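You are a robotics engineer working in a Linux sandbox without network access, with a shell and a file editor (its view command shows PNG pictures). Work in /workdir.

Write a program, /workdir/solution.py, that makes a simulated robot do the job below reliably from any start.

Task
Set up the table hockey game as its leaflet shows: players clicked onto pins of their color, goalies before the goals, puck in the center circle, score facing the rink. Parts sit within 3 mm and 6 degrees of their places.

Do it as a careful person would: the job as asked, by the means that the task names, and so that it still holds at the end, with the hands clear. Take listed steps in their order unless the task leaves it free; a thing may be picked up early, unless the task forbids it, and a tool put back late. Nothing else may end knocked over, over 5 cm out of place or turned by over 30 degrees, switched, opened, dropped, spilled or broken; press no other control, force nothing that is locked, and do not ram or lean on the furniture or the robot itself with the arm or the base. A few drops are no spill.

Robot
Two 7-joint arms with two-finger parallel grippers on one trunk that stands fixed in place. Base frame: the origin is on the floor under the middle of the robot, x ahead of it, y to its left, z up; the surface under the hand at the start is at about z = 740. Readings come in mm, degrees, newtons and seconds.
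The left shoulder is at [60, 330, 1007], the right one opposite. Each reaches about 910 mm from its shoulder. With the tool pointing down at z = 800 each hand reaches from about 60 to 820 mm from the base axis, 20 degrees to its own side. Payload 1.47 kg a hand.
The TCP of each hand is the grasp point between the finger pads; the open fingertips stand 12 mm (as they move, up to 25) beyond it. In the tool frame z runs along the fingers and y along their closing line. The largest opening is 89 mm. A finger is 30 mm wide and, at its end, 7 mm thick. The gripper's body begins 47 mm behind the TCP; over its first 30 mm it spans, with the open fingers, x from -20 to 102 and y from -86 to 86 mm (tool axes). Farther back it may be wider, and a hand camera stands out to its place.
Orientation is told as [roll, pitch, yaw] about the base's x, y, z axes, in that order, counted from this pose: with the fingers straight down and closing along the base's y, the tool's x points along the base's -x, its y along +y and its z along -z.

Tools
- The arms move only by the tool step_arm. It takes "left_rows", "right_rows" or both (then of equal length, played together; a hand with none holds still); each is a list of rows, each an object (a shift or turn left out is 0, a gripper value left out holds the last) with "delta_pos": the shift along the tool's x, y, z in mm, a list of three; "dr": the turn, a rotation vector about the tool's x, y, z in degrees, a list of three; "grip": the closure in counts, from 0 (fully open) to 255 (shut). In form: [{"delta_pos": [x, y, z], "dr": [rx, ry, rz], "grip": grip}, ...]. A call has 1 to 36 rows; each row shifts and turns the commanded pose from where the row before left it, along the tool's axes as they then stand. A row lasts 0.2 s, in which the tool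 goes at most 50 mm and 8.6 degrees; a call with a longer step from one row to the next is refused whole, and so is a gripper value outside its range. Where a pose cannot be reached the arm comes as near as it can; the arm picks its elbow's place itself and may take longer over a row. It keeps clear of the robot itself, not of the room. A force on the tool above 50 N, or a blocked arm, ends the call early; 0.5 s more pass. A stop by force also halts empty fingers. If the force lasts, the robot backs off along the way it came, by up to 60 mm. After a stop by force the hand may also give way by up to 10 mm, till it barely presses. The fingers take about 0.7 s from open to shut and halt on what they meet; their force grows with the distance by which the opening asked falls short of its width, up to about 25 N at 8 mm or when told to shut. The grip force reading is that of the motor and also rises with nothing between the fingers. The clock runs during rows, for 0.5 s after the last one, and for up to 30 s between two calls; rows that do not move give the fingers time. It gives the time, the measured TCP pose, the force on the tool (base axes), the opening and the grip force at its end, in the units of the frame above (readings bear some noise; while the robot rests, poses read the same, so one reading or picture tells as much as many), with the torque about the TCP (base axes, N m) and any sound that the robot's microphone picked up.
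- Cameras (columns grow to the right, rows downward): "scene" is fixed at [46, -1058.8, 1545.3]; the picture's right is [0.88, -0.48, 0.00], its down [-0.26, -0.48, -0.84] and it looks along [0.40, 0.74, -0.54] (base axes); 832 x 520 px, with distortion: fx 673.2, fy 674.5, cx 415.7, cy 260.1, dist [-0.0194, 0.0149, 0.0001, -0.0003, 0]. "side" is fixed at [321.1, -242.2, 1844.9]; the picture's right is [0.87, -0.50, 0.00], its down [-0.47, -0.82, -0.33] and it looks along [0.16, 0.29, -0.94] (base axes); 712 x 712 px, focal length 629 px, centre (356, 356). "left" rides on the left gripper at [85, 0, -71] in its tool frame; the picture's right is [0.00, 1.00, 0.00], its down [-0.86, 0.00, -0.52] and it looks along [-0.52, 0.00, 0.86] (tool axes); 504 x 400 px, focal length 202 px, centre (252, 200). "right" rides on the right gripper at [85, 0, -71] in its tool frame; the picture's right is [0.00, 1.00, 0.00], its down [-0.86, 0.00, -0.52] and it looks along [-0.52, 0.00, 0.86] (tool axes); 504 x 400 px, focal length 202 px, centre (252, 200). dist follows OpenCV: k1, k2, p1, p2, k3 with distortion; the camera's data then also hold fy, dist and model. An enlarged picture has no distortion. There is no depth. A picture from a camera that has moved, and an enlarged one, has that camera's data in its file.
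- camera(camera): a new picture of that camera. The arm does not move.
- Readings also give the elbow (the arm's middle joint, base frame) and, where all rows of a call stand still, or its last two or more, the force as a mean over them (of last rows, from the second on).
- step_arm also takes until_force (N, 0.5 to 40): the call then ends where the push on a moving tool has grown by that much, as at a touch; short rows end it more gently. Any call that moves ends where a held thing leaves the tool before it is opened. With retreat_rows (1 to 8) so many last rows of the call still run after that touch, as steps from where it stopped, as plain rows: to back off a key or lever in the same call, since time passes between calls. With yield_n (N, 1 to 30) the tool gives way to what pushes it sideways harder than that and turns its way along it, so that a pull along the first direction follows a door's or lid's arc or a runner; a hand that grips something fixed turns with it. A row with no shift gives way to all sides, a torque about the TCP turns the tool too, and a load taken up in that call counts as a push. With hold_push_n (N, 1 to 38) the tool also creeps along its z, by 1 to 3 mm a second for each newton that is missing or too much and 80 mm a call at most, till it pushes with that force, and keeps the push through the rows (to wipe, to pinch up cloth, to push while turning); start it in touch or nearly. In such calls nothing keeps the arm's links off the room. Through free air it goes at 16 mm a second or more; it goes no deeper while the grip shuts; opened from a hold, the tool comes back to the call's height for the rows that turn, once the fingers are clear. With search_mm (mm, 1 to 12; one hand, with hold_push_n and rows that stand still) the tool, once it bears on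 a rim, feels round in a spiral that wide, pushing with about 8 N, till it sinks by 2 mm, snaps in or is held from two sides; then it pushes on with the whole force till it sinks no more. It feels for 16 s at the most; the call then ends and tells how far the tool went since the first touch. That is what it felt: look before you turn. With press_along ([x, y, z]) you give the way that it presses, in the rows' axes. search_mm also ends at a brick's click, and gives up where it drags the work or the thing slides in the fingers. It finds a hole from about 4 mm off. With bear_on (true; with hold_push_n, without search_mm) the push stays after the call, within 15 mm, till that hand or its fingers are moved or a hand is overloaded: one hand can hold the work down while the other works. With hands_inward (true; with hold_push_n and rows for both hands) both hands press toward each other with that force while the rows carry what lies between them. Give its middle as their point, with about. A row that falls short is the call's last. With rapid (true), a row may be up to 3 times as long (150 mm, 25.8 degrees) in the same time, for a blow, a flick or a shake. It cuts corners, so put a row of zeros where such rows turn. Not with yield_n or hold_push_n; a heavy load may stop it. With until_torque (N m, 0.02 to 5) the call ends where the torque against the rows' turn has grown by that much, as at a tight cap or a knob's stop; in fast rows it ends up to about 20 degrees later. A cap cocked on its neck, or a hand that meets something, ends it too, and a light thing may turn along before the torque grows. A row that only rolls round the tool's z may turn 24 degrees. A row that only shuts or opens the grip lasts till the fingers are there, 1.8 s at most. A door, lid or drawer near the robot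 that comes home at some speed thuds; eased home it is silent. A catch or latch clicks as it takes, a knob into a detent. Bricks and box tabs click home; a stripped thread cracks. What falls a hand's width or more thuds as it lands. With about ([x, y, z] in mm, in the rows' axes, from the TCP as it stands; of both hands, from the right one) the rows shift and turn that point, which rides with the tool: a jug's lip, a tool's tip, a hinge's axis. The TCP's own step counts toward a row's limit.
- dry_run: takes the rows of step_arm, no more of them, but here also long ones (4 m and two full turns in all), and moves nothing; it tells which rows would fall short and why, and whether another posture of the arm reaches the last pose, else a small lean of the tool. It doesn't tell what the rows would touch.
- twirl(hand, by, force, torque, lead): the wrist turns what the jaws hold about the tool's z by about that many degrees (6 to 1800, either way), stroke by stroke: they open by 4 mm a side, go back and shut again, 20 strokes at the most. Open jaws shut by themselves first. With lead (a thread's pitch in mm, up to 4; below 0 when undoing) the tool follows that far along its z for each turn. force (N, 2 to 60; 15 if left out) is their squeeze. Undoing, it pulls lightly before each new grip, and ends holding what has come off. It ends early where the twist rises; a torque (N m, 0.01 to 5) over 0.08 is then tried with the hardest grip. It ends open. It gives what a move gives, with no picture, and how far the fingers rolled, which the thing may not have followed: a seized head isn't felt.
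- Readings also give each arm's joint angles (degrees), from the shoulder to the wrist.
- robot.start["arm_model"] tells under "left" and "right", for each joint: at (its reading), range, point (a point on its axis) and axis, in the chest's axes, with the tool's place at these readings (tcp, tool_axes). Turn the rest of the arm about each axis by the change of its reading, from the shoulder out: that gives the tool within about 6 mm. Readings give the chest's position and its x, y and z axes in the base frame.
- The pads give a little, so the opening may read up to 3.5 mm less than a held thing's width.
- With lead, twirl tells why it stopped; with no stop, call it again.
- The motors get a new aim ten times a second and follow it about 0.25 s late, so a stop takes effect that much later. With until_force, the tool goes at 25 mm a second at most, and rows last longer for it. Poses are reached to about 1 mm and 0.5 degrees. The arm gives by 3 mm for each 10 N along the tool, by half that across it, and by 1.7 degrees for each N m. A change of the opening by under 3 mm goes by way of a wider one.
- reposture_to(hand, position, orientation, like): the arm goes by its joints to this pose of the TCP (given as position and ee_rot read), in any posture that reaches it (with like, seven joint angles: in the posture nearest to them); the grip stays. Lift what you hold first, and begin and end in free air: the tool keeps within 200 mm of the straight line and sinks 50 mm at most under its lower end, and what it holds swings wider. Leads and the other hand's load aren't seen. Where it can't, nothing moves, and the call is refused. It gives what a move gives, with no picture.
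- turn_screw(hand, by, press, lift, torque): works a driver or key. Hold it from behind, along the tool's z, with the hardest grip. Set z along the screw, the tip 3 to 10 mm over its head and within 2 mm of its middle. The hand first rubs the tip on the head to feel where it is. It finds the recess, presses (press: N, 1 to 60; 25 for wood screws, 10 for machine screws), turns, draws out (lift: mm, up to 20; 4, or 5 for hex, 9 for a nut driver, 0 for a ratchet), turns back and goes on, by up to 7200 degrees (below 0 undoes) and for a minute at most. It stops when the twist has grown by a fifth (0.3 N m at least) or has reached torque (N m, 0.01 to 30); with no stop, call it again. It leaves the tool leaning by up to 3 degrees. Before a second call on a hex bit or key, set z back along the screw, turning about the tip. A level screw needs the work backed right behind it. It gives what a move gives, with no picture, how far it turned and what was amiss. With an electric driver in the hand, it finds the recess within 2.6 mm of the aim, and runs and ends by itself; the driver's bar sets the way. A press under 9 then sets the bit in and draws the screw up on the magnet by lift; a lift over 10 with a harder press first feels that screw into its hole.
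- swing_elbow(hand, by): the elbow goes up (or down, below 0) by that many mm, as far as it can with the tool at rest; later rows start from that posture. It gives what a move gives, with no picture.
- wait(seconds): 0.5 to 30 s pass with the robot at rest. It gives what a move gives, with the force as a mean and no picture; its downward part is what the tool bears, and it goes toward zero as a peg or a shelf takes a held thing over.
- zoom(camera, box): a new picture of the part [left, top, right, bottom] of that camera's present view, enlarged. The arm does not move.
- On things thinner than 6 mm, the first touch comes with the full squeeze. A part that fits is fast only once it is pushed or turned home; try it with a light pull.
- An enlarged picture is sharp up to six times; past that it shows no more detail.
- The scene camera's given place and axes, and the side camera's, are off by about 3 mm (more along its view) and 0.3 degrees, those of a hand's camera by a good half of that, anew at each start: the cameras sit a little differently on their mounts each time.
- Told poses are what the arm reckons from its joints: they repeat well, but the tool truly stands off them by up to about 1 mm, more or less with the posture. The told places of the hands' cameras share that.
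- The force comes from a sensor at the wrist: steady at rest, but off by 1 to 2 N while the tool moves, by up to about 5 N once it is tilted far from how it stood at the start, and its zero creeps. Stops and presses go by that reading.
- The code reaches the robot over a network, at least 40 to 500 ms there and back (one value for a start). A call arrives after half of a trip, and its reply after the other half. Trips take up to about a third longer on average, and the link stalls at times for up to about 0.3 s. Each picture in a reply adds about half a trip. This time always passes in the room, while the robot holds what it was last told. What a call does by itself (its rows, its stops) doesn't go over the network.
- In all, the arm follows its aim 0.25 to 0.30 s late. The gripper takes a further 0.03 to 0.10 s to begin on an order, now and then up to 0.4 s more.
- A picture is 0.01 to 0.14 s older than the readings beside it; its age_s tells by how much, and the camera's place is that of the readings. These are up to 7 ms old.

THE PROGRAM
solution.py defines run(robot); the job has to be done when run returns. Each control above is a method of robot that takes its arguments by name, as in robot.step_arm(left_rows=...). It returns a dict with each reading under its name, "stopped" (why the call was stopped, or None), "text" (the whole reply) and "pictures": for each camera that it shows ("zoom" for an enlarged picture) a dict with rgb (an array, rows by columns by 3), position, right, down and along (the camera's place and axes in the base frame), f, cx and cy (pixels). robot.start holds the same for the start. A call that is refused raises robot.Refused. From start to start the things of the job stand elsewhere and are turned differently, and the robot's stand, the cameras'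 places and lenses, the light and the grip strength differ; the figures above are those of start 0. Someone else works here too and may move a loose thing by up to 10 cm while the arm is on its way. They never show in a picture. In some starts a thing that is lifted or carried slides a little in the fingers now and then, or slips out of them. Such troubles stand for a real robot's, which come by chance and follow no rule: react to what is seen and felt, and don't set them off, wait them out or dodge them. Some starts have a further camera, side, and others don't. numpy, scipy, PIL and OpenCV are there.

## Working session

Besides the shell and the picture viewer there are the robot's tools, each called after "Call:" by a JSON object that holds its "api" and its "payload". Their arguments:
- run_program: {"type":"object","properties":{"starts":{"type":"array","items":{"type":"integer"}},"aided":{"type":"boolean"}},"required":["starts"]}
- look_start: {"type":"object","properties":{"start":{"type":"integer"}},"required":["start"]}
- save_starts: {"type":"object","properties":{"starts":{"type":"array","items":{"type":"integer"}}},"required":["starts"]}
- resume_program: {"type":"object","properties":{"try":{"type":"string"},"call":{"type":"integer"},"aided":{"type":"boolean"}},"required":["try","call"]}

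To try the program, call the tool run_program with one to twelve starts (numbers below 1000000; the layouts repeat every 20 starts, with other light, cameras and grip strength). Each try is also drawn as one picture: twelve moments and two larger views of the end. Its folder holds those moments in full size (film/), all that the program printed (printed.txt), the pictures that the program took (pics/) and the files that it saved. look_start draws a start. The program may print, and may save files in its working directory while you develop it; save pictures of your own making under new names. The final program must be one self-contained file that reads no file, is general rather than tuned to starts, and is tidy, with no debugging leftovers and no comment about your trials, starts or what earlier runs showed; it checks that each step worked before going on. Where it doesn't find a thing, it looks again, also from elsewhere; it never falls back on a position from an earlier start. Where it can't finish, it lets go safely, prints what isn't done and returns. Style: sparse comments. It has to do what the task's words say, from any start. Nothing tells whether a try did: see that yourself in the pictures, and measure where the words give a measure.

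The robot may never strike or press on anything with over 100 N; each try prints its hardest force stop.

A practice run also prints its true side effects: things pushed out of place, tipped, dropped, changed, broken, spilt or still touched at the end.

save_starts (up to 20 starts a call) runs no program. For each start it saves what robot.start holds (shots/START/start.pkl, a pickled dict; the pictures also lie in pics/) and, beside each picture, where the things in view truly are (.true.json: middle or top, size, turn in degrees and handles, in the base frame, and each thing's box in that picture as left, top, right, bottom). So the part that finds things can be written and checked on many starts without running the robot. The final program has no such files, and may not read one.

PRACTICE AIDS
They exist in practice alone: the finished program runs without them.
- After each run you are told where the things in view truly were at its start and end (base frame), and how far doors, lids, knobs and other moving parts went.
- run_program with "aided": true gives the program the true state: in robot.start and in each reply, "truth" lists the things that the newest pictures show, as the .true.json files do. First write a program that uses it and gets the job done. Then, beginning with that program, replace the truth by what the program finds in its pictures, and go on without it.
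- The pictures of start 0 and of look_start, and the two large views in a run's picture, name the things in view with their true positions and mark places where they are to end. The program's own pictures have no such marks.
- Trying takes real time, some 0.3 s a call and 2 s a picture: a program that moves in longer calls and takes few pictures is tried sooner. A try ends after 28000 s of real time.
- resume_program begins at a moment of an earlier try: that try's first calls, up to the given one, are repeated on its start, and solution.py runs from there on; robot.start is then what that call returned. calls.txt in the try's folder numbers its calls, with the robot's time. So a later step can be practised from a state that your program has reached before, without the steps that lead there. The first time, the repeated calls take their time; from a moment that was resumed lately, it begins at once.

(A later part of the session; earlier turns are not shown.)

```bash
cd /workdir; ls src dev; wc -l src/*; cat src/50_scene.py
```

```text
dev:
RK.pkl
a.txt
b.txt
b1.py
b10.py
b2.py
b3.py
b4.py
b5.py
b6.py
b7.py
b8.py
b9.py
bias.py
build.py
c1.py
col.py
d1.py
d2.py
d3.py
d4.py
d5.py
d6.py
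drop.py
drop2.py
drop3.py
drop4.py
e40.py
e41.py
e42.py
e43.py
ed.py
endcheck.py
endcheck2.py
exp1.py
exp2.py
exp3.py
exp4.py
exp5.py
exp6.py
f1.py
f2.py
f3.py
f4.py
fig1.py
figP.pkl
g1.py
g2.py
g3.py
g4.py
goal1.py
h1.py
h2.py
h3.py
h4.py
hand1.py
hook.py
k1.py
k2.pkl
k2.py
k3.py
k4.py
k4a.pkl
k4b.pkl
k5.py
k6.py
la.txt
lay0.pkl
lay10.pkl
lay14.pkl
lay16.pkl
lay3.pkl
lay4.pkl
lay8.pkl
lb.txt
lib.py
m1.py
m2.py
m3.py
m4.py
m5.py
miss.py
n1.py
n2.py
n3.py
n4.py
n5.py
p1.py
p2.py
p3.py
p4.py
p5.py
p6.py
q1.py
q2.py
q3.py
rest1.py
rink1.py
rink2.py
s0.py
s1.py
s2.py
s3.py
s4.py
scene_031_start113.pkl
scene_031_start117.pkl
scenes
sheet.py
solution_029.py
solution_031.py
src_027b
src_029
src_before_fallen
sum.py
t1.py
tr.sh
tt.py
v1.py
y1.pkl
y1.py
y2.py
y3.pkl
y3.py
y4.py
z1.py

src:
10_geom.py
20_solids.py
25_models.py
30_view.py
40_arm.py
50_scene.py
60_plan.py
70_job.py
   82 src/10_geom.py
  129 src/20_solids.py
   86 src/25_models.py
  255 src/30_view.py
  165 src/40_arm.py
  233 src/50_scene.py
  268 src/60_plan.py
  435 src/70_job.py
 1653 total
# ---------------------------------------------------------------- the things on the table

class Kind:
    """A sort of thing. It is sought on a grid of that cell through that many degrees, and counts as
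    seen from that score on; tries are the turns that look alike from above."""

    def __init__(self, name, solids, cell, turns, tries=(0,), mark=0.3):
        self.name, self.cell, self.turns, self.tries, self.mark = name, cell, turns, tries, mark
        self.solids, self.model = solids, Model(solids, 0.7 * cell)
        self.standing, self.lying = self, frame()
        self.cloud = self.model.cloud(1.6 * cell)
        low, high = self.cloud.min(0), self.cloud.max(0)
        self.middle, self.hull = (low + high) / 2, Model(box('none', low, high), 50)
        self.radius = norm(self.cloud[:, :2], axis=1).max()

    def resting(self, R):
        """Its pose when it is turned so and rests on the floor, centred over the origin."""
        return frame(-np.r_[R[:2] @ self.middle, (self.cloud @ R[2]).min()], R)


class Fallen(Kind):
    """A part that lies turned so. It is gripped about one of the holds, and tipped about y till that end is up."""

    def __init__(self, kind, lying, holds, mark=0.23, tries=(0, 180)):
        super().__init__(f'fallen {kind.name}', moved(kind.solids, lying), kind.cell, 360, tries, mark)
        self.standing, self.lying, self.holds = kind, lying, holds
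        self.rests = [self.resting(turn(Y * -90 * np.sign(x))) for x, _, _ in holds]


RINK = Kind('rink', rink_solids(), 4, 360, (0, 180), 0.2)
RINK.cloud = RINK.cloud[RINK.cloud[:, 2] > FLOOR + 1]
LEAFLET = Kind('leaflet', rod('white', (0, 0, 0), (147, 0, 268), (1.5, 210), BOX), 7, 360, mark=0.6)
WALL = Kind('wall', box('none', (0, -900, 0), (10, 900, 600)), 12, 0)
GLASS = Kind('glass', disc('white', 0, 0, 0, 166, 47.5), 3, 0, mark=0.2)
POST_HOLDER = Kind('post holder', box('wood', (-49, -21.5, 0), (49, 21.5, 26)), 3, 180, mark=0.33)
SCREEN_HOLDER = Kind('screen holder', box('wood', (-70, -42.5, 0), (70, 42.5, 17)), 3, 180, mark=0.4)
GOAL = Kind('goal', goal_solids(), 2.5, 360, (0, 180), 0.25)
SKATER, GOALIE = ({team: Kind(f'{team} {role}', figure_solids(team, role == 'goalie'), 2.5, 360, range(0, 360, 24))
                   for team in TEAMS} for role in ('skater', 'goalie'))
PUCK = Kind('puck', disc('black', 0, 0, 0, 10, 10.6), 2, 0, mark=0.55)
SCREEN = Kind('end screen', screen_solids(), 2.5, 180, mark=0.2)
POST = Kind('post', post_solids(), 2, 0, mark=0.42)
BOARD = Kind('scoreboard', board_solids(), 3, 180, (0, -7, 7, 180, 173, 187), 0.6)
FIGURES = (*SKATER.values(), *GOALIE.values())
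PARTS = (GOAL, *FIGURES, PUCK, SCREEN, POST, BOARD)
FALLEN = [Fallen(GOAL, frame((11, 0, 28.7), turn(Y * -106)), [(-8.2, 0, 23.2)]),
          Fallen(GOAL, frame((-19, 0, 5.3), turn(Y * 95)), [(0.9, 0, 3.6)]),
          *(Fallen(kind, frame((-32, 0, 11), turn(Y * 90) @ turn(Z * roll)), [(9, 0, 11)])
            for kind, roll in product(FIGURES, (-90, -30, -150, 20, 160))),
          Fallen(POST, POST.resting(turn(Y * 90)), [(25, 0, 5), (-25, 0, 5)], 0.6, (0,)),
          *(Fallen(BOARD, BOARD.resting(turn(over)), [(27, 0, z), (-27, 0, z)], BOARD.mark)
            for over, z in ((X * 90, 16), (X * -90, 16), (Y * 180, 33))),
          *(Fallen(BOARD, BOARD.resting(turn(Y * 90) @ turn(Z * yaw)), [(10, 0, 87)], BOARD.mark) for yaw in (0, 180))]
DOUBT = {LEAFLET: 7, GLASS: 5}  # extra room kept from things that are only roughly known
FRONT = 195  # where the robot's own stand ends
HIGH = TABLE + 310  # at this height the hand clears everything
STOCK = {LEAFLET: 2, SCREEN_HOLDER: 1, SCREEN: 2, POST_HOLDER: 1, POST: 2, GOAL: 2,
         **dict.fromkeys(SKATER.values(), 5), **dict.fromkeys(GOALIE.values(), 1), BOARD: 1, PUCK: 1, GLASS: 1}
LOOKALIKES = {SKATER[team]: (GOALIE[team],) for team in TEAMS}
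HELD_BY = {POST: POST_HOLDER, SCREEN: SCREEN_HOLDER}
LETTERING = {'yellow': grid(np.r_[-39:-18:2, 19:40:2], [-11], np.arange(5, 31, 2)).reshape(-1, 3),
             'purple': grid(np.arange(-47, -10, 2), [-11], np.arange(32, 41, 2)).reshape(-1, 3)}
SUNK = {POST: 21, SCREEN: 12}
SEATS = {POST: [(-28, 0, 5), (28, 0, 5)], SCREEN: [(0, -25, 5), (0, 25, 5)]}


def forms(part):
    return [form for form in (part, *FALLEN) if form.standing is part]


class Thing:
    def __init__(self, kind, pose):
        self.kind, self.pose, self.place = kind, pose, None

    def middle(self):
        return apply(self.pose, self.kind.middle)

    def cloud(self):
        return apply(self.pose, self.kind.cloud)

    def gap(self, other):
        return cKDTree(other.cloud()).query(self.cloud(), distance_upper_bound=200)[0].min()

    def stands_at(self, pose, slack=0):
        """Whether a measured pose is its own; only the puck has nothing to guide it."""
        miss = offset(pose, self.pose)
        return norm(miss[:2]) < slack + (1.7 if self.kind is PUCK else 4) and abs(miss[5]) < 4

    def settle(self, pose):
        """Takes the form, standing or fallen, that is nearest to a pose of the part, and comes to rest in it."""
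        part = self.kind.standing
        if part is POST and pose[2, 2] < -0.5:
            pose = pose @ frame(2 * part.middle, turn(X * 180))
        self.kind = max(forms(part), key=lambda form: form.lying[2, :3] @ pose[2, :3])
        (x, y), along = (pose @ inv(self.kind.lying))[:2, 3], pose[:3, :3] @ self.kind.lying[0, :3]
        self.pose, self.place = upright(x, y, apply(pose, part.cloud)[:, 2].min(), heading(along)), None

    def best_views(self, views):
        """The nearest views that show it."""
        cloud = self.cloud()[::11]
        shares = {view: view.sees(cloud).mean() for view in views}
        return sorted((v for v in views if shares[v] > 0.1),
                      key=lambda v: norm(v.eye - self.middle()) / shares[v])[:4 + int(self.kind.radius / 25)]


def recognise(kinds, guess, views, others=(), turns=None):
    """The kind and pose near a guess that agree best with the views: score, thing."""
    views, found = Thing(kinds[0], guess).best_views(views), [(0, 0, None)]
    for kind in kinds if views else ():
        tries = [match(kind.model, [guess @ upright(0, 0, 0, yaw)], views, kind.cell, kind.cell)
                 for yaw in turns or kind.tries]
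        for _, pose in sorted(tries, key=lambda t: -t[0])[:3]:
            pose, share = fit(kind.model, pose, views, (3, 3, 0.1, 0, 0, 10 * bool(kind.turns)),
                              np.array([1.5, 0.7, 0.35]) * kind.cell, others)
            score, evidence = agreement(kind.model, pose, views, others)
            found.append((evidence + 1e3, min(score, share + 0.1), Thing(kind, pose)))
    return max(found, key=lambda f: f[0])[1:]


class Scene:
    def __init__(self, rink):
        self.rink = Thing(RINK, rink)
        self.things, self.phantoms = [self.rink], []
        self.ground = list(apply(rink, list(product((-210, 210), (-125, 125), [0]))))

    def all(self, *kinds):
        return [thing for thing in self.things if thing.kind in kinds]

    def lacking(self, *kinds):
        return [kind for kind in kinds if sum(thing.kind.standing is kind for thing in self.things) < STOCK[kind]]

    def on_table(self, points):
        """Whether the points lie within the area where things have been seen to stand."""
        return (Delaunay(np.array(self.ground)[:, :2]).find_simplex(points[:, :2]) >= 0).all()

    def blockers(self, thing, but=None, within=30):
        """The things that may hide a part of it."""
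        return [(other.kind.model, other.pose) for other in self.things
                if other not in (thing, but) and other.kind not in (GLASS, WALL) and other.gap(thing) < within]

    def guesses(self, kind, views, centre, radius):
        if kind in HELD_BY:
            return [holder.pose @ frame(seat) for holder in self.all(HELD_BY[kind]) for seat in SEATS[kind]]
        radius += 0.8 * kind.radius * (kind in (LEAFLET, GLASS))
        return seek(kind.model, TABLE, views, centre, radius, kind.turns, kind.cell)

    def strays(self, kind, views, centre, radius):
        """Scores and things of a kind that may have fallen over, on to the ice or beside their holder."""
        def likely(thing):
            shown = np.any([view.sees(thing.cloud()[::7]) for view in views], 0).mean() > 0.9
            return shown and all(norm(thing.middle() - spot) > 8 for spot in self.phantoms)
        for form, floor in product(forms(kind), (0, FLOOR)):
            if kind in PARTS and kind is not SCREEN and (floor or form is not kind or kind in HELD_BY):
                where = (self.rink.pose[:3, 3], 180) if floor else (centre, radius)
                guesses = seek(form.model, TABLE + floor, views, *where, form.turns, form.cell)
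                things = (Thing(form, guess) for guess in filter(self.vacant(form), guesses))
                for thing in islice(filter(likely, things), 2 if form.turns else 12):
                    yield recognise((form,), thing.pose, views, self.blockers(thing))

    def vacant(self, kind):
        """A test of whether such a thing could stand at a pose, among the things that are known."""
        others = [t for t in self.things if HELD_BY.get(kind) is not t.kind and HELD_BY.get(t.kind) is not kind]
        taken = cKDTree(np.concatenate([t.cloud()[:, :2] for t in others]))
        wall = min([t.pose[0, 3] for t in self.all(WALL)], default=np.inf)

        def test(pose):
            thing = Thing(kind, pose)
            within = (abs(apply(inv(self.rink.pose), thing.middle())[:2]) < (210, 125)).all()
            return (FRONT < thing.middle()[0] < wall and within == (pose[2, 3] > TABLE + FLOOR - 4)
                    and np.mean(taken.query(thing.cloud()[::7, :2])[0] < 6) < 0.3)
        return test

    def find(self, views, centre, radius, astray=False):
        """Adds the things that are still lacking and show in the views."""
        def surplus(found):
            return found[0] - found[1].kind.mark if found[1] else -1

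        def take(found, least):
            thing = found[1]
            if surplus(found) > least and self.lacking(thing.kind.standing) and self.vacant(thing.kind)(thing.pose):
                self.things.append(thing)
                self.ground += [thing.middle()] * (thing.kind not in DOUBT and not astray)
                return True
        for kind in filter(self.lacking, STOCK):
            kinds, doubtful, vacant = (kind, *LOOKALIKES.get(kind, ())), [], self.vacant(kind)
            for guess in self.guesses(kind, views, centre, radius):
                if vacant(guess):
                    found = recognise(self.lacking(*kinds), guess, views, self.blockers(Thing(kind, guess)))
                    if take(found, 0.15):
                        vacant = self.vacant(kind)
                    else:
                        doubtful.append(found)
                if len(doubtful) > 10 or not self.lacking(*kinds):
                    break
            if astray and self.lacking(kind):
                doubtful += self.strays(kind, views, centre, radius)
            for found in sorted(doubtful, key=surplus, reverse=True):
                take(found, 0)
            if self.all(LEAFLET) and not self.all(WALL):
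                # nothing is seen behind the leaflet's stand, so that counts as a wall
                self.things.append(Thing(WALL, upright(max(t.pose[0, 3] for t in self.all(LEAFLET)) + 200, 0, TABLE)))
        for board in self.all(*forms(BOARD)):
            self.read_score(board, views)

    def read_score(self, board, views):
        """Turns the scoreboard's pose round or over if the views show its lettering better that way."""
        def shown(pose):
            total = 0
            for (paint, spots), view in product(LETTERING.items(), views):
                spots = apply(pose, spots)
                facing = unit(spots.mean(0) - view.eye) @ pose[:3, 1] - 0.15
                if facing > 0 and (seen := view.unhidden(spots, others)).any():
                    total += facing * np.mean(seen * (sample(view.map(paint), view.project(spots)) - 0.15))
            return total
        others, now = self.blockers(board, within=150), board.pose @ board.kind.lying
        poses = [now @ frame(BOARD.middle, turn(180 * axis)) @ frame(-BOARD.middle) for axis in (0 * X, X, Y, Z)]
        best = max(poses, key=lambda pose: shown(pose) - 0.01 * (pose is not poses[0]) - 0.03 * (lean(pose) > 135))
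        if best is not poses[0]:
            board.settle(best)

    def refresh(self, views, centre, radius):
        """Corrects or drops the things about a point as the views show them, and seeks what lacks."""
        covered = self.all(POST) if any(board.place for board in self.all(BOARD)) else []
        for thing in self.all(*PARTS, *FALLEN, *HELD_BY.values()):
            if thing in covered:
                continue
            if norm((thing.middle() - centre)[:2]) < radius and any(v.sees(thing.cloud()).mean() > 0.8 for v in views):
                score, seen = recognise((thing.kind,), thing.pose, views, self.blockers(thing), (0,))
                if score < (0.3 if thing.place else 0.8) * thing.kind.mark:
                    self.things.remove(thing)
                elif not thing.place or (thing.kind not in FIGURES and not thing.stands_at(seen.pose, 1.3)):
                    thing.pose, thing.place = seen.pose, None
        self.find(views, centre, radius, astray=True)
```

```bash
cd /workdir; cat src/70_job.py
```

```text
# ---------------------------------------------------------------- the job

# x and y from the rink's centre and the tool's yaw, for the left hand; the right one's are mirrored
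CALIBRATION = [(-30, 70, 260, 90), (-40, 60, 140, 260), (-20, 40, 120, 180), (-40, 70, 140, 90)]
SURVEY = [(-90, 40, 90), (90, 100, 90), (-90, 190, 90), (120, 250, 90), (-90, 340, 90), (120, 400, 90),
          (60, 500, 90), (150, 400, 260), (-70, 400, 260)]
EMPTY = 2.5  # shut fingers that are closer than this hold nothing
ELBOWS = 23.8  # the opening at which both elbows of a figure lie flat on the pads, and so set it square
SAG = 20  # room kept under a carried part, which may slide down in the fingers
HOVER = SAG + 6
STIR = [X, Y - X, -X - Y, X - Y, X + Y, -X]
SKIRT = Model(disc('none', 0, 0, 0, 3, 15), 50)  # keeps a figure's base from being taken for the mark under it

# For parts that go into a hole: a spot on its rim, the forces for touching that and for going in, and the offsets
# to try after each look. A post tips in the fingers when it misses, so each of its tries gets a new look.
Hole = namedtuple('Hole', 'beside touch push rounds')
SLOT_TRIES = sorted([*product(1.2 * np.arange(-4, 5), [0]), *product(1.2 * np.arange(-2.5, 3), (1, -1))],
                    key=lambda spot: math.hypot(spot[0], 4 * spot[1]))
POST_TRIES = [(0, 0), *sorted(product((0, -1.8, 1.8), repeat=2), key=norm)]
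HOLES = {SCREEN: Hole((0, 5, 0), 7, 2.5, 4 * [SLOT_TRIES]), POST: Hole((12, 0, 0), 3, 9, [[s] for s in POST_TRIES])}
# how far a part may lie off its pose in the fingers: across, along the closing line, down, and the turns about these
PLAY = {SCREEN: (2, 0.2, 0.1, 0.1, 0.1, 0.2), POST: (0, 0.3, 0, 0.3, 0, 0),
        **dict.fromkeys(FIGURES, (2, 1.5, 0.4, 2, 3, 8)), **dict.fromkeys(FALLEN, (0,) * 6)}


class Setback(Exception):
    """Something did not go as planned; the things about a point have to be looked at anew."""

    def __init__(self, why, point):
        super().__init__(why)
        self.point = point


def calibrate(rink, views, camera):
    """Fits the rink's pose together with the camera's mount; the white ice gives the colour cast."""
    def misses(x):
        camera.mount = x[6:]
        for view in views:
            view.align()
        T = nudged(rink, x[:6])
        return np.concatenate([((v.project(apply(T, p)) - uv) * n).sum(1) for v, (p, uv, n, _) in seen])
    ice = apply(rink, grid(np.arange(-170, 171, 10), np.arange(-85, 86, 10), [FLOOR]).reshape(-1, 3))
    camera.tint = np.median(np.concatenate([sample(np.dstack(v.chroma()), v.project(ice[v.sees(ice)]))
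                                            for v in views]), 0)
    x, prior = np.zeros(12), np.r_[9, 9, 0.3, 0.01, 0.01, 2, 1.5, 1.5, 4, 0.2, 0.2, 0.2]
    for reach in (7, 4, 2, 1.2, 1):
        seen = [(v, e) for v in views if (e := v.edges(RINK.model, nudged(rink, x[:6]), reach))]
        x = solve(misses, 0.2 * np.concatenate([e[3] for _, e in seen]), x, prior, 0.6 * reach)
        misses(x)
    return nudged(rink, x[:6])


def tipped_post(held, hole, views):
    """The pose of a post in the hand that fits how much of the dark hole it hides in the views."""
    def miss(angle):
        hidden = [~view.unhidden(inside, [(POST.model, view.tool @ tipped(angle))]) for view in views]
        return abs(np.array(hidden) - covered).mean() + abs(angle) / 500

    def tipped(angle):
        return frame(pads, turn(Y * angle)) @ frame(-pads) @ held
    pads, spots = apply(held, Z * 82), grid(np.arange(-8, 8, 0.6), np.arange(-8, 8, 0.6), [0]).reshape(-1, 3)
    inside, rim = (hole + spots[abs(norm(spots, axis=1) - radius) < half] for radius, half in ((0, 4), (7.5, 0.5)))
    covered = [ramp(sample(view.map('steel'), view.project(inside))
                    - np.median(sample(view.map('steel'), view.project(rim))), -5.5, -2.5) for view in views]
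    return tipped(min(np.arange(-8, 8.1, 0.2), key=miss))


class Job:
    def __init__(self, robot):
        self.arms = [Arm(robot, side) for side in ('right', 'left')]
        self.scene = None
        self.steps = []

    # ------------------------------------------------------------ getting about

    def travel(self, arm, goal, opening=None):
        if arm is not self.arms[0]:
            self.park()
            self.arms.reverse()
        solids = hand_solids(max(opening or 0, arm.opening))
        if arm.load:
            cloud = arm.load.kind.cloud
            solids += moved(box('none', cloud.min(0) - Z * SAG, cloud.max(0)), arm.held)
        return arm.move(*Room(self.scene, arm.load).route(arm, goal, Model(solids, 50)), opening=opening)

    def park(self):
        arm = self.arms[0]
        self.travel(arm, arm.home)
        if abs(arm.joints[2]) > 15:
            arm.repose(arm.home)

    def rise(self, arm, by, speed=120, **options):
        """Goes straight up as far as the reach allows, and then inward."""
        return arm.move(arm.at_height(arm.aim, arm.aim[2, 3] + min(by, 45)), arm.at_height(arm.aim, arm.aim[2, 3] + by),
                        speed=speed, **options)

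    # ------------------------------------------------------------ looking

    def find_rink(self):
        arm, views = self.arms[0], []
        for x, y in ((450, -200), (450, 0), (350, 150), (600, -400)):
            arm.move(tool_pose((x, y, HIGH), -90))
            views.append(arm.zoom((0, 0, 504, 400)))
            for guess in seek(RINK.model, TABLE, views, (500, 0), 350, 360, 5)[:1] if len(views) > 1 else ():
                score, rink = recognise((RINK,), guess, views)
                if score > RINK.mark:
                    return rink.pose

    def overview(self, arm, x, y, yaw):
        arm.move(arm.at_height(arm.aim, HIGH), arm.at_height(tool_pose((x, y, HIGH), yaw), HIGH))
        return [arm.zoom((0, 0, 252, 200)), arm.zoom((252, 0, 504, 200))]

    def survey(self, arm, shift=0):
        x0, y0 = self.scene.rink.pose[:2, 3]
        self.travel(arm, arm.at_height(tool_pose((x0, y0, HIGH), 90 * arm.sign), HIGH), 89)
        return [view for x, y, yaw in SURVEY
                for view in self.overview(arm, x0 + x + shift, y0 + (y - shift) * arm.sign, yaw * arm.sign)]

    def begin(self):
        for arm in self.arms:
            arm.move(arm.at_height(arm.aim, 1080), tool_pose((300, 400 * arm.sign, 1080), 90 * arm.sign), opening=89)
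            arm.repose(arm.home)
        rink = self.find_rink()
        if rink is None:
            return False
        self.scene, views = Scene(rink), []
        for arm in list(self.arms):
            close = []
            for x, y, z, yaw in CALIBRATION:
                pose = tool_pose(rink[:3, 3] + (x, y * arm.sign, z), yaw * arm.sign)
                self.travel(arm, arm.at_height(pose, pose[2, 3]))
                close.append(arm.look([arm.pose[:3, 3] + 30 * arm.pose[:3, 0] - Z * (z - FLOOR)], most=1.4))
            rink = self.scene.rink.pose = calibrate(rink, close, arm.camera)
            views += self.survey(arm)
        self.scene.find(views, rink[:3, 3], 510)
        self.steps = leaflet_steps(rink)
        return True

    def look_about(self, point):
        """Brings the things about a point up to date."""
        arm = min(self.arms, key=lambda a: norm(a.shoulder - point) - 150 * (a is self.arms[0]))
        x, y = np.clip(point[0], FRONT + 100, 900), point[1]
        self.travel(arm, arm.at_height(tool_pose((x, y, HIGH), 90 * arm.sign), HIGH), 89)
        views = [view for dx, dy, yaw in ((-70, 10, 90), (70, 70, 90), (0, -40, 260))
                 for view in self.overview(arm, x + dx, y + dy * arm.sign, yaw * arm.sign)]
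        self.follow_rink(views)
        self.scene.refresh(views, point, 160)
        for board in self.scene.all(*forms(BOARD)):
            if not board.place and norm((board.middle() - point)[:2]) < 160:
                self.scene.read_score(board, views + self.side_views(arm, board))

    def side_views(self, arm, board):
        """Views of both broad sides of the scoreboard, unless it lies flat."""
        normal, views = (board.pose @ board.kind.lying)[:3, 1], []
        for side in (normal, -normal) if abs(normal[2]) < 0.5 else ():
            poses = [arm.at_height(tool_pose(board.middle() + 70 * side, heading(-side) + off), HIGH)
                     for off in (0, -30, 30, -60, 60)]
            arm.move(arm.at_height(arm.aim, HIGH), max(poses, key=lambda pose: min(arm.slack(pose), 1)))
            views.append(arm.look(board.cloud(), 20))
        return views

    def follow_rink(self, views):
        """Finds out whether the rink has been pushed aside."""
        old = self.scene.rink.pose
        _, guess = match(RINK.model, [old @ upright(0, 0, 0, yaw) for yaw in (0, -3, 3)], views, 28, 4)
        near, far = (fit(RINK.model, T, views, (4, 4, 0.1, 0, 0, 2), (6, 3, 1)) for T in (old, guess))
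        pose, share = far if far[1] > near[1] + 0.05 else near
        if share > 0.15 and norm(offset(pose, old)) > 4:
            self.shift_rink(pose)

    def shift_rink(self, pose):
        change = pose @ inv(self.scene.rink.pose)
        for item in [self.scene.rink, *(thing for thing in self.scene.things if thing.place), *sum(self.steps, [])]:
            item.pose = change @ item.pose

    def search(self, shift):
        self.scene.refresh([view for arm in list(self.arms) for view in self.survey(arm, shift)],
                           self.scene.rink.pose[:3, 3], 560)

    def confirm(self, move):
        """Looks at the part from close by; tells whether the plan still holds."""
        arm, thing = move.arm, move.thing
        tool = thing.pose @ move.grip.entry
        if arm.drift() > 30:
            self.park()
        if not self.travel(arm, arm.at_height(tool, tool[2, 3] + 70), move.openings[0]):
            raise Setback(f'the arm did not get to the {thing.kind.name}', thing.middle())
        view = arm.look(thing.cloud(), 15)
        turns = (0,) if thing.kind.standing is BOARD else None  # the score does not show from above
        score, seen = recognise((thing.kind,), thing.pose, [view], self.scene.blockers(thing), turns)
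        if score < 0.65 * thing.kind.mark:
            self.scene.things.remove(thing)
            raise Setback(f'the {thing.kind.name} is not where it was', thing.middle())
        change, thing.pose = offset(seen.pose, thing.pose), seen.pose
        return norm(change[:3]) < 3 and norm(change[3:]) < 8

    def measure_load(self, arm, view):
        """The pose of the part in the hand, and the share of its outline that shows there."""
        kind, pose = arm.load.kind, view.tool @ arm.held
        pivot = tool_pose(view.tool[:3, 3], heading(view.tool[:3, 1]) - 90)
        prior = PLAY.get(kind, (2, 0.3, 0.4, 0.3, 3, 0.5 * bool(kind.turns)))
        if kind in FIGURES and abs(arm.opening - ELBOWS) < 1:
            askew = wrap(2 * (heading(view.tool[:3, 1]) - heading(pose[:3, 0]))) / 2
            pose, prior = pose @ upright(0, 0, 0, askew), (*prior[:5], 0.1)
        others = self.scene.blockers(Thing(kind, pose), arm.load)
        return fit(kind.model, pose, [view], prior, others=others, pivot=pivot)

    def measure_rink(self, view, point, part):
        """How the rink about a point is displaced in a view; half of that is taken as its true shift."""
        old = self.scene.rink.pose
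        others = [(t.kind.model, t.pose) for t in self.scene.things + [part] if t.place or t is part]
        others += [(SKIRT, t.pose) for t in self.scene.all(*FIGURES) if t.place]
        seen, _ = fit(RINK.model, old, [view], (2, 2, 0.4, 0, 0, 0.2), (3.5, 1.5, 0.8), others, frame(point))
        self.shift_rink(nudged(old, offset(seen, old) * (0.5, 0.5, 0, 0, 0, 0.5)))
        return seen @ inv(old)

    # ------------------------------------------------------------ handling

    def take(self, move):
        arm, thing, grip = move.arm, move.thing, move.grip
        tool = thing.pose @ grip.entry
        arm.move(shifted(tool, 45 * unit(Z - tool[2, 1] * tool[:3, 1])), speed=120, opening=move.openings[0])
        if arm.move(tool, speed=25, until_force=4):
            arm.grip(0)
            if arm.opening > EMPTY and (-7.5 < arm.opening - grip.width < 5 or thing.kind in FALLEN):
                squared = arm.opening < (grip.width + grip.span) / 2
                arm.load, arm.held, thing.place = thing, inv(grip.pose if squared else grip.entry), None
                return self.check_hold(arm, self.rise(arm, 45, 60))
            if arm.opening < EMPTY:
                self.scene.things.remove(thing)
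                self.scene.phantoms.append(thing.middle())
            arm.grip(move.openings[0])
        self.rise(arm, 70)
        raise Setback(f'the {thing.kind.name} could not be gripped', thing.middle())

    def check_hold(self, arm, moved):
        """Passes on whether a move with a part went through, unless the part is gone."""
        if not moved:
            arm.grip(0)
        if arm.opening < EMPTY:
            thing, arm.load = arm.load, None
            self.scene.things.remove(thing)
            raise Setback(f'the {thing.kind.name} slipped out', arm.pose[:3, 3])
        return moved

    def seat(self, arm, place, tool):
        """Lowers the part till it sits; tells whether it does."""
        def push(force, aside=0):
            height = arm.press(tool[2, 3] - 16, force, aside=aside)
            return 0 if arm.clicked else height - tool[2, 3]
        arm.clicked, rim = False, place.depth
        arm.move(shifted(tool, Z * (rim + HOVER)), speed=40)
        unloaded = arm.force
        short = push(12 if rim else 3)
        if short > rim + 2.5:
            arm.note_slide(short - rim)
            return False
        if not rim:
            return short > -8
        if short > rim - 2.5:
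            short = push(12)
        if short > rim - 2.5:
            arm.play([{}] * 4, hold_push_n=15, search_mm=4, press_along=(-arm.aim[2, :3]).tolist())
            short = arm.pose[2, 3] - tool[2, 3]
        if place.kind not in FIGURES:
            return -8 < (push(18) if 2.5 < short < rim - 2.5 else short) < rim - 2.5
        if not arm.clicked and short < rim - 2.5:
            push(18, np.clip(0.2 * (arm.force - unloaded), -1.5, 1.5) * (1, 1, 0))
        if not arm.clicked and short < rim - 2.5:
            stir = [{'delta_pos': (0.8 * np.array(step) @ arm.aim[:3, :3]).tolist()} for step in STIR]
            arm.play(stir, hold_push_n=14, press_along=(-arm.aim[2, :3]).tolist())
        return arm.clicked

    def level(self, arm, place, target):
        """Presses the part on to the rim beside its hole, which tells its height and sets a screen level."""
        hole, over = HOLES[place.kind], shifted(target, Z * place.depth)
        tool = shifted(over, place.pose[:3, :3] @ hole.beside) @ inv(arm.held)
        arm.move(shifted(tool, Z * HOVER), speed=40)
        arm.note_slide(arm.press(tool[2, 3] - 16, hole.touch, 12) - tool[2, 3])
        arm.move(shifted(arm.aim, Z * 8), speed=60)
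        if place.kind is POST:
            self.find_foot(arm, over)
        return arm.move(shifted(over, Z * 16) @ inv(arm.held), speed=60)

    def find_foot(self, arm, over):
        """Passes a post's foot before the hole, as it mirrors the wood and hardly shows against that."""
        way, views = apply(arm.aim, LENS[:3, 3]) - over[:3, 3], []
        for back in (8, 2):
            arm.move(shifted(over, way * 10 / way[2] - back * unit(way * (1, 1, 0))) @ inv(arm.held), speed=40)
            views.append(arm.look([over[:3, 3]], 20))
        arm.held = tipped_post(arm.held, over[:3, 3], views)

    def slot_in(self, arm, place, tool, spots):
        """Feels for the hole with single touches, as dragging the part would turn it in the fingers."""
        hole, bottom, rim = HOLES[place.kind], tool[2, 3], tool[2, 3] + place.depth
        for spot in spots:
            arm.move(shifted(tool, place.pose[:3, :2] @ spot + Z * (place.depth + 4)), speed=20, until_force=3)
            last, height = rim, arm.press(bottom - 6, hole.push, 2 * hole.push)
            while bottom + 2 < height < last - 3:
                last, height = height, arm.press(bottom - 6, 1.2 * hole.push, 5)
            if height < bottom + 2:
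                return height > bottom - 2
            if height > rim + 2.5:
                break
            arm.move(shifted(arm.aim, Z * (rim + 4 - height)), speed=20)
        return False

    def put(self, move):
        """Brings the part to a place and lets go of it there; tells whether it could."""
        arm, thing, place, kind = move.arm, move.thing, move.place, move.thing.kind
        target, turned = move.target, inv(place.pose) @ move.target
        room = Room(self.scene, thing)
        for spots in HOLES[kind].rounds if kind in HOLES and place.depth else 4 * [None]:
            if not self.check_hold(arm, self.travel(arm, shifted(target, Z * (place.depth + HOVER)) @ inv(arm.held))):
                break
            if spots:
                self.check_hold(arm, self.level(arm, place, target))
            view = arm.look(np.r_[apply(arm.pose @ arm.held, kind.cloud), [target[:3, 3]]], 25, 2.2)
            pose, share = self.measure_load(arm, view)
            if place.final:
                if share < 0.15:
                    break
                target = place.pose @ turned
                target = self.measure_rink(view, target[:3, 3], Thing(kind, pose)) @ target
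            tool = target @ inv(pose) @ view.tool
            if kind is POST and room.clearance(hand(round(arm.opening)), tool) < -5:
                break
            if self.check_hold(arm, self.slot_in(arm, place, tool, spots) if spots else self.seat(arm, place, tool)):
                arm.grip(max(move.openings[1], arm.opening + 5))
                arm.load, thing.pose = None, place.pose @ turned
                self.rise(arm, 70)
                return True
            arm.move(shifted(arm.aim, Z * (place.depth + 10)), speed=60)
        arm.failures.append(target @ inv(arm.held))
        return False

    def verify(self, move):
        """Looks whether the part stands where it was put."""
        arm, thing, kind = move.arm, move.thing, move.thing.kind
        if kind in FALLEN:
            thing.settle(thing.pose @ kind.lying)
            return self.look_about(thing.middle())
        view = arm.look(thing.cloud(), 20)
        pose, share = fit(kind.model, thing.pose, [view], (3, 3, 0.3, 0.3, 0.3, 6 * bool(kind.turns)),
                          others=self.scene.blockers(thing))
        if share < 0.25:
            raise Setback(f'the {kind.name} does not stand where it was put', thing.middle())
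        if move.place.final and (arm.clicked or kind not in FIGURES):
            if thing.stands_at(inv(self.measure_rink(view, pose[:3, 3], thing)) @ pose):
                thing.place = move.place
                return
        thing.pose = pose

    def let_go(self, arm):
        """Lowers the part on to whatever is under it and leaves it there."""
        arm.press(TABLE, 3)
        arm.grip(arm.opening + 10)
        self.scene.things.remove(arm.load)
        arm.load = None
        self.rise(arm, 70)

    def carry_out(self, move):
        arm = move.arm
        self.take(move)
        for way in chain([move], Planner(self.scene, self.arms, 1, move.thing).ways_out(arm)):
            if self.put(way):
                self.verify(way)
                if way is move:
                    return
                raise Setback(f'the {move.thing.kind.name} did not go into its place', move.target[:3, 3])
        self.let_go(arm)
        raise Setback(f'the {move.thing.kind.name} had to be left', arm.pose[:3, 3])

    # ------------------------------------------------------------ the steps

    def open_places(self, step):
        return [place for place in step if all(thing.place is not place for thing in self.scene.things)]

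    def work_on(self, step):
        """Fills the places of one step of the leaflet; tells whether that worked."""
        searches = [-40, 40]
        for _ in range(15 + 3 * len(step)):
            places = self.open_places(step)
            if not places:
                return True
            things = [thing for thing in self.scene.all(*{place.kind for place in places}) if not thing.place]
            lost = searches and self.scene.lacking(*(place.kind for place in places))
            move = next_move(self.scene, self.arms, things, places) if things and not lost else NO_MOVE
            for thing in self.scene.all(*FALLEN):
                move = move if move.arm else righting_move(self.scene, self.arms, thing)
            if move.arm:
                self.attempt(move)
            elif searches:
                self.search(searches.pop())
            else:
                break
        return False

    def attempt(self, move):
        try:
            if self.confirm(move):
                self.carry_out(move)
        except Setback as setback:
            print(f'Looking again: {setback}.')
            move.arm.failures.append(move.thing.pose @ move.grip.entry)
            self.look_about(setback.point)

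    def finish(self):
        """Goes through the steps till a last look over the rink finds all in place."""
        for _ in range(3):
            if not all(map(self.work_on, self.steps)):
                return
            for end in (self.arms[0].sign, self.arms[1].sign):
                self.look_about(apply(self.scene.rink.pose, (-90 * end, 20, 0)))
            if not any(map(self.open_places, self.steps)):
                return


def run(robot):
    job = Job(robot)
    try:
        if job.begin():
            job.finish()
            job.park()
    except robot.Refused as refusal:
        print(f'A call was refused: {refusal}')
        if job.arms[0].load:
            job.let_go(job.arms[0])
    left = [place.kind.name for step in job.steps for place in job.open_places(step)]
    if not job.steps:
        print('Not done: nothing is set up, as the rink was not located.')
    else:
        print('Not done: ' + ', '.join(left) if left else 'The game is set up.')
```

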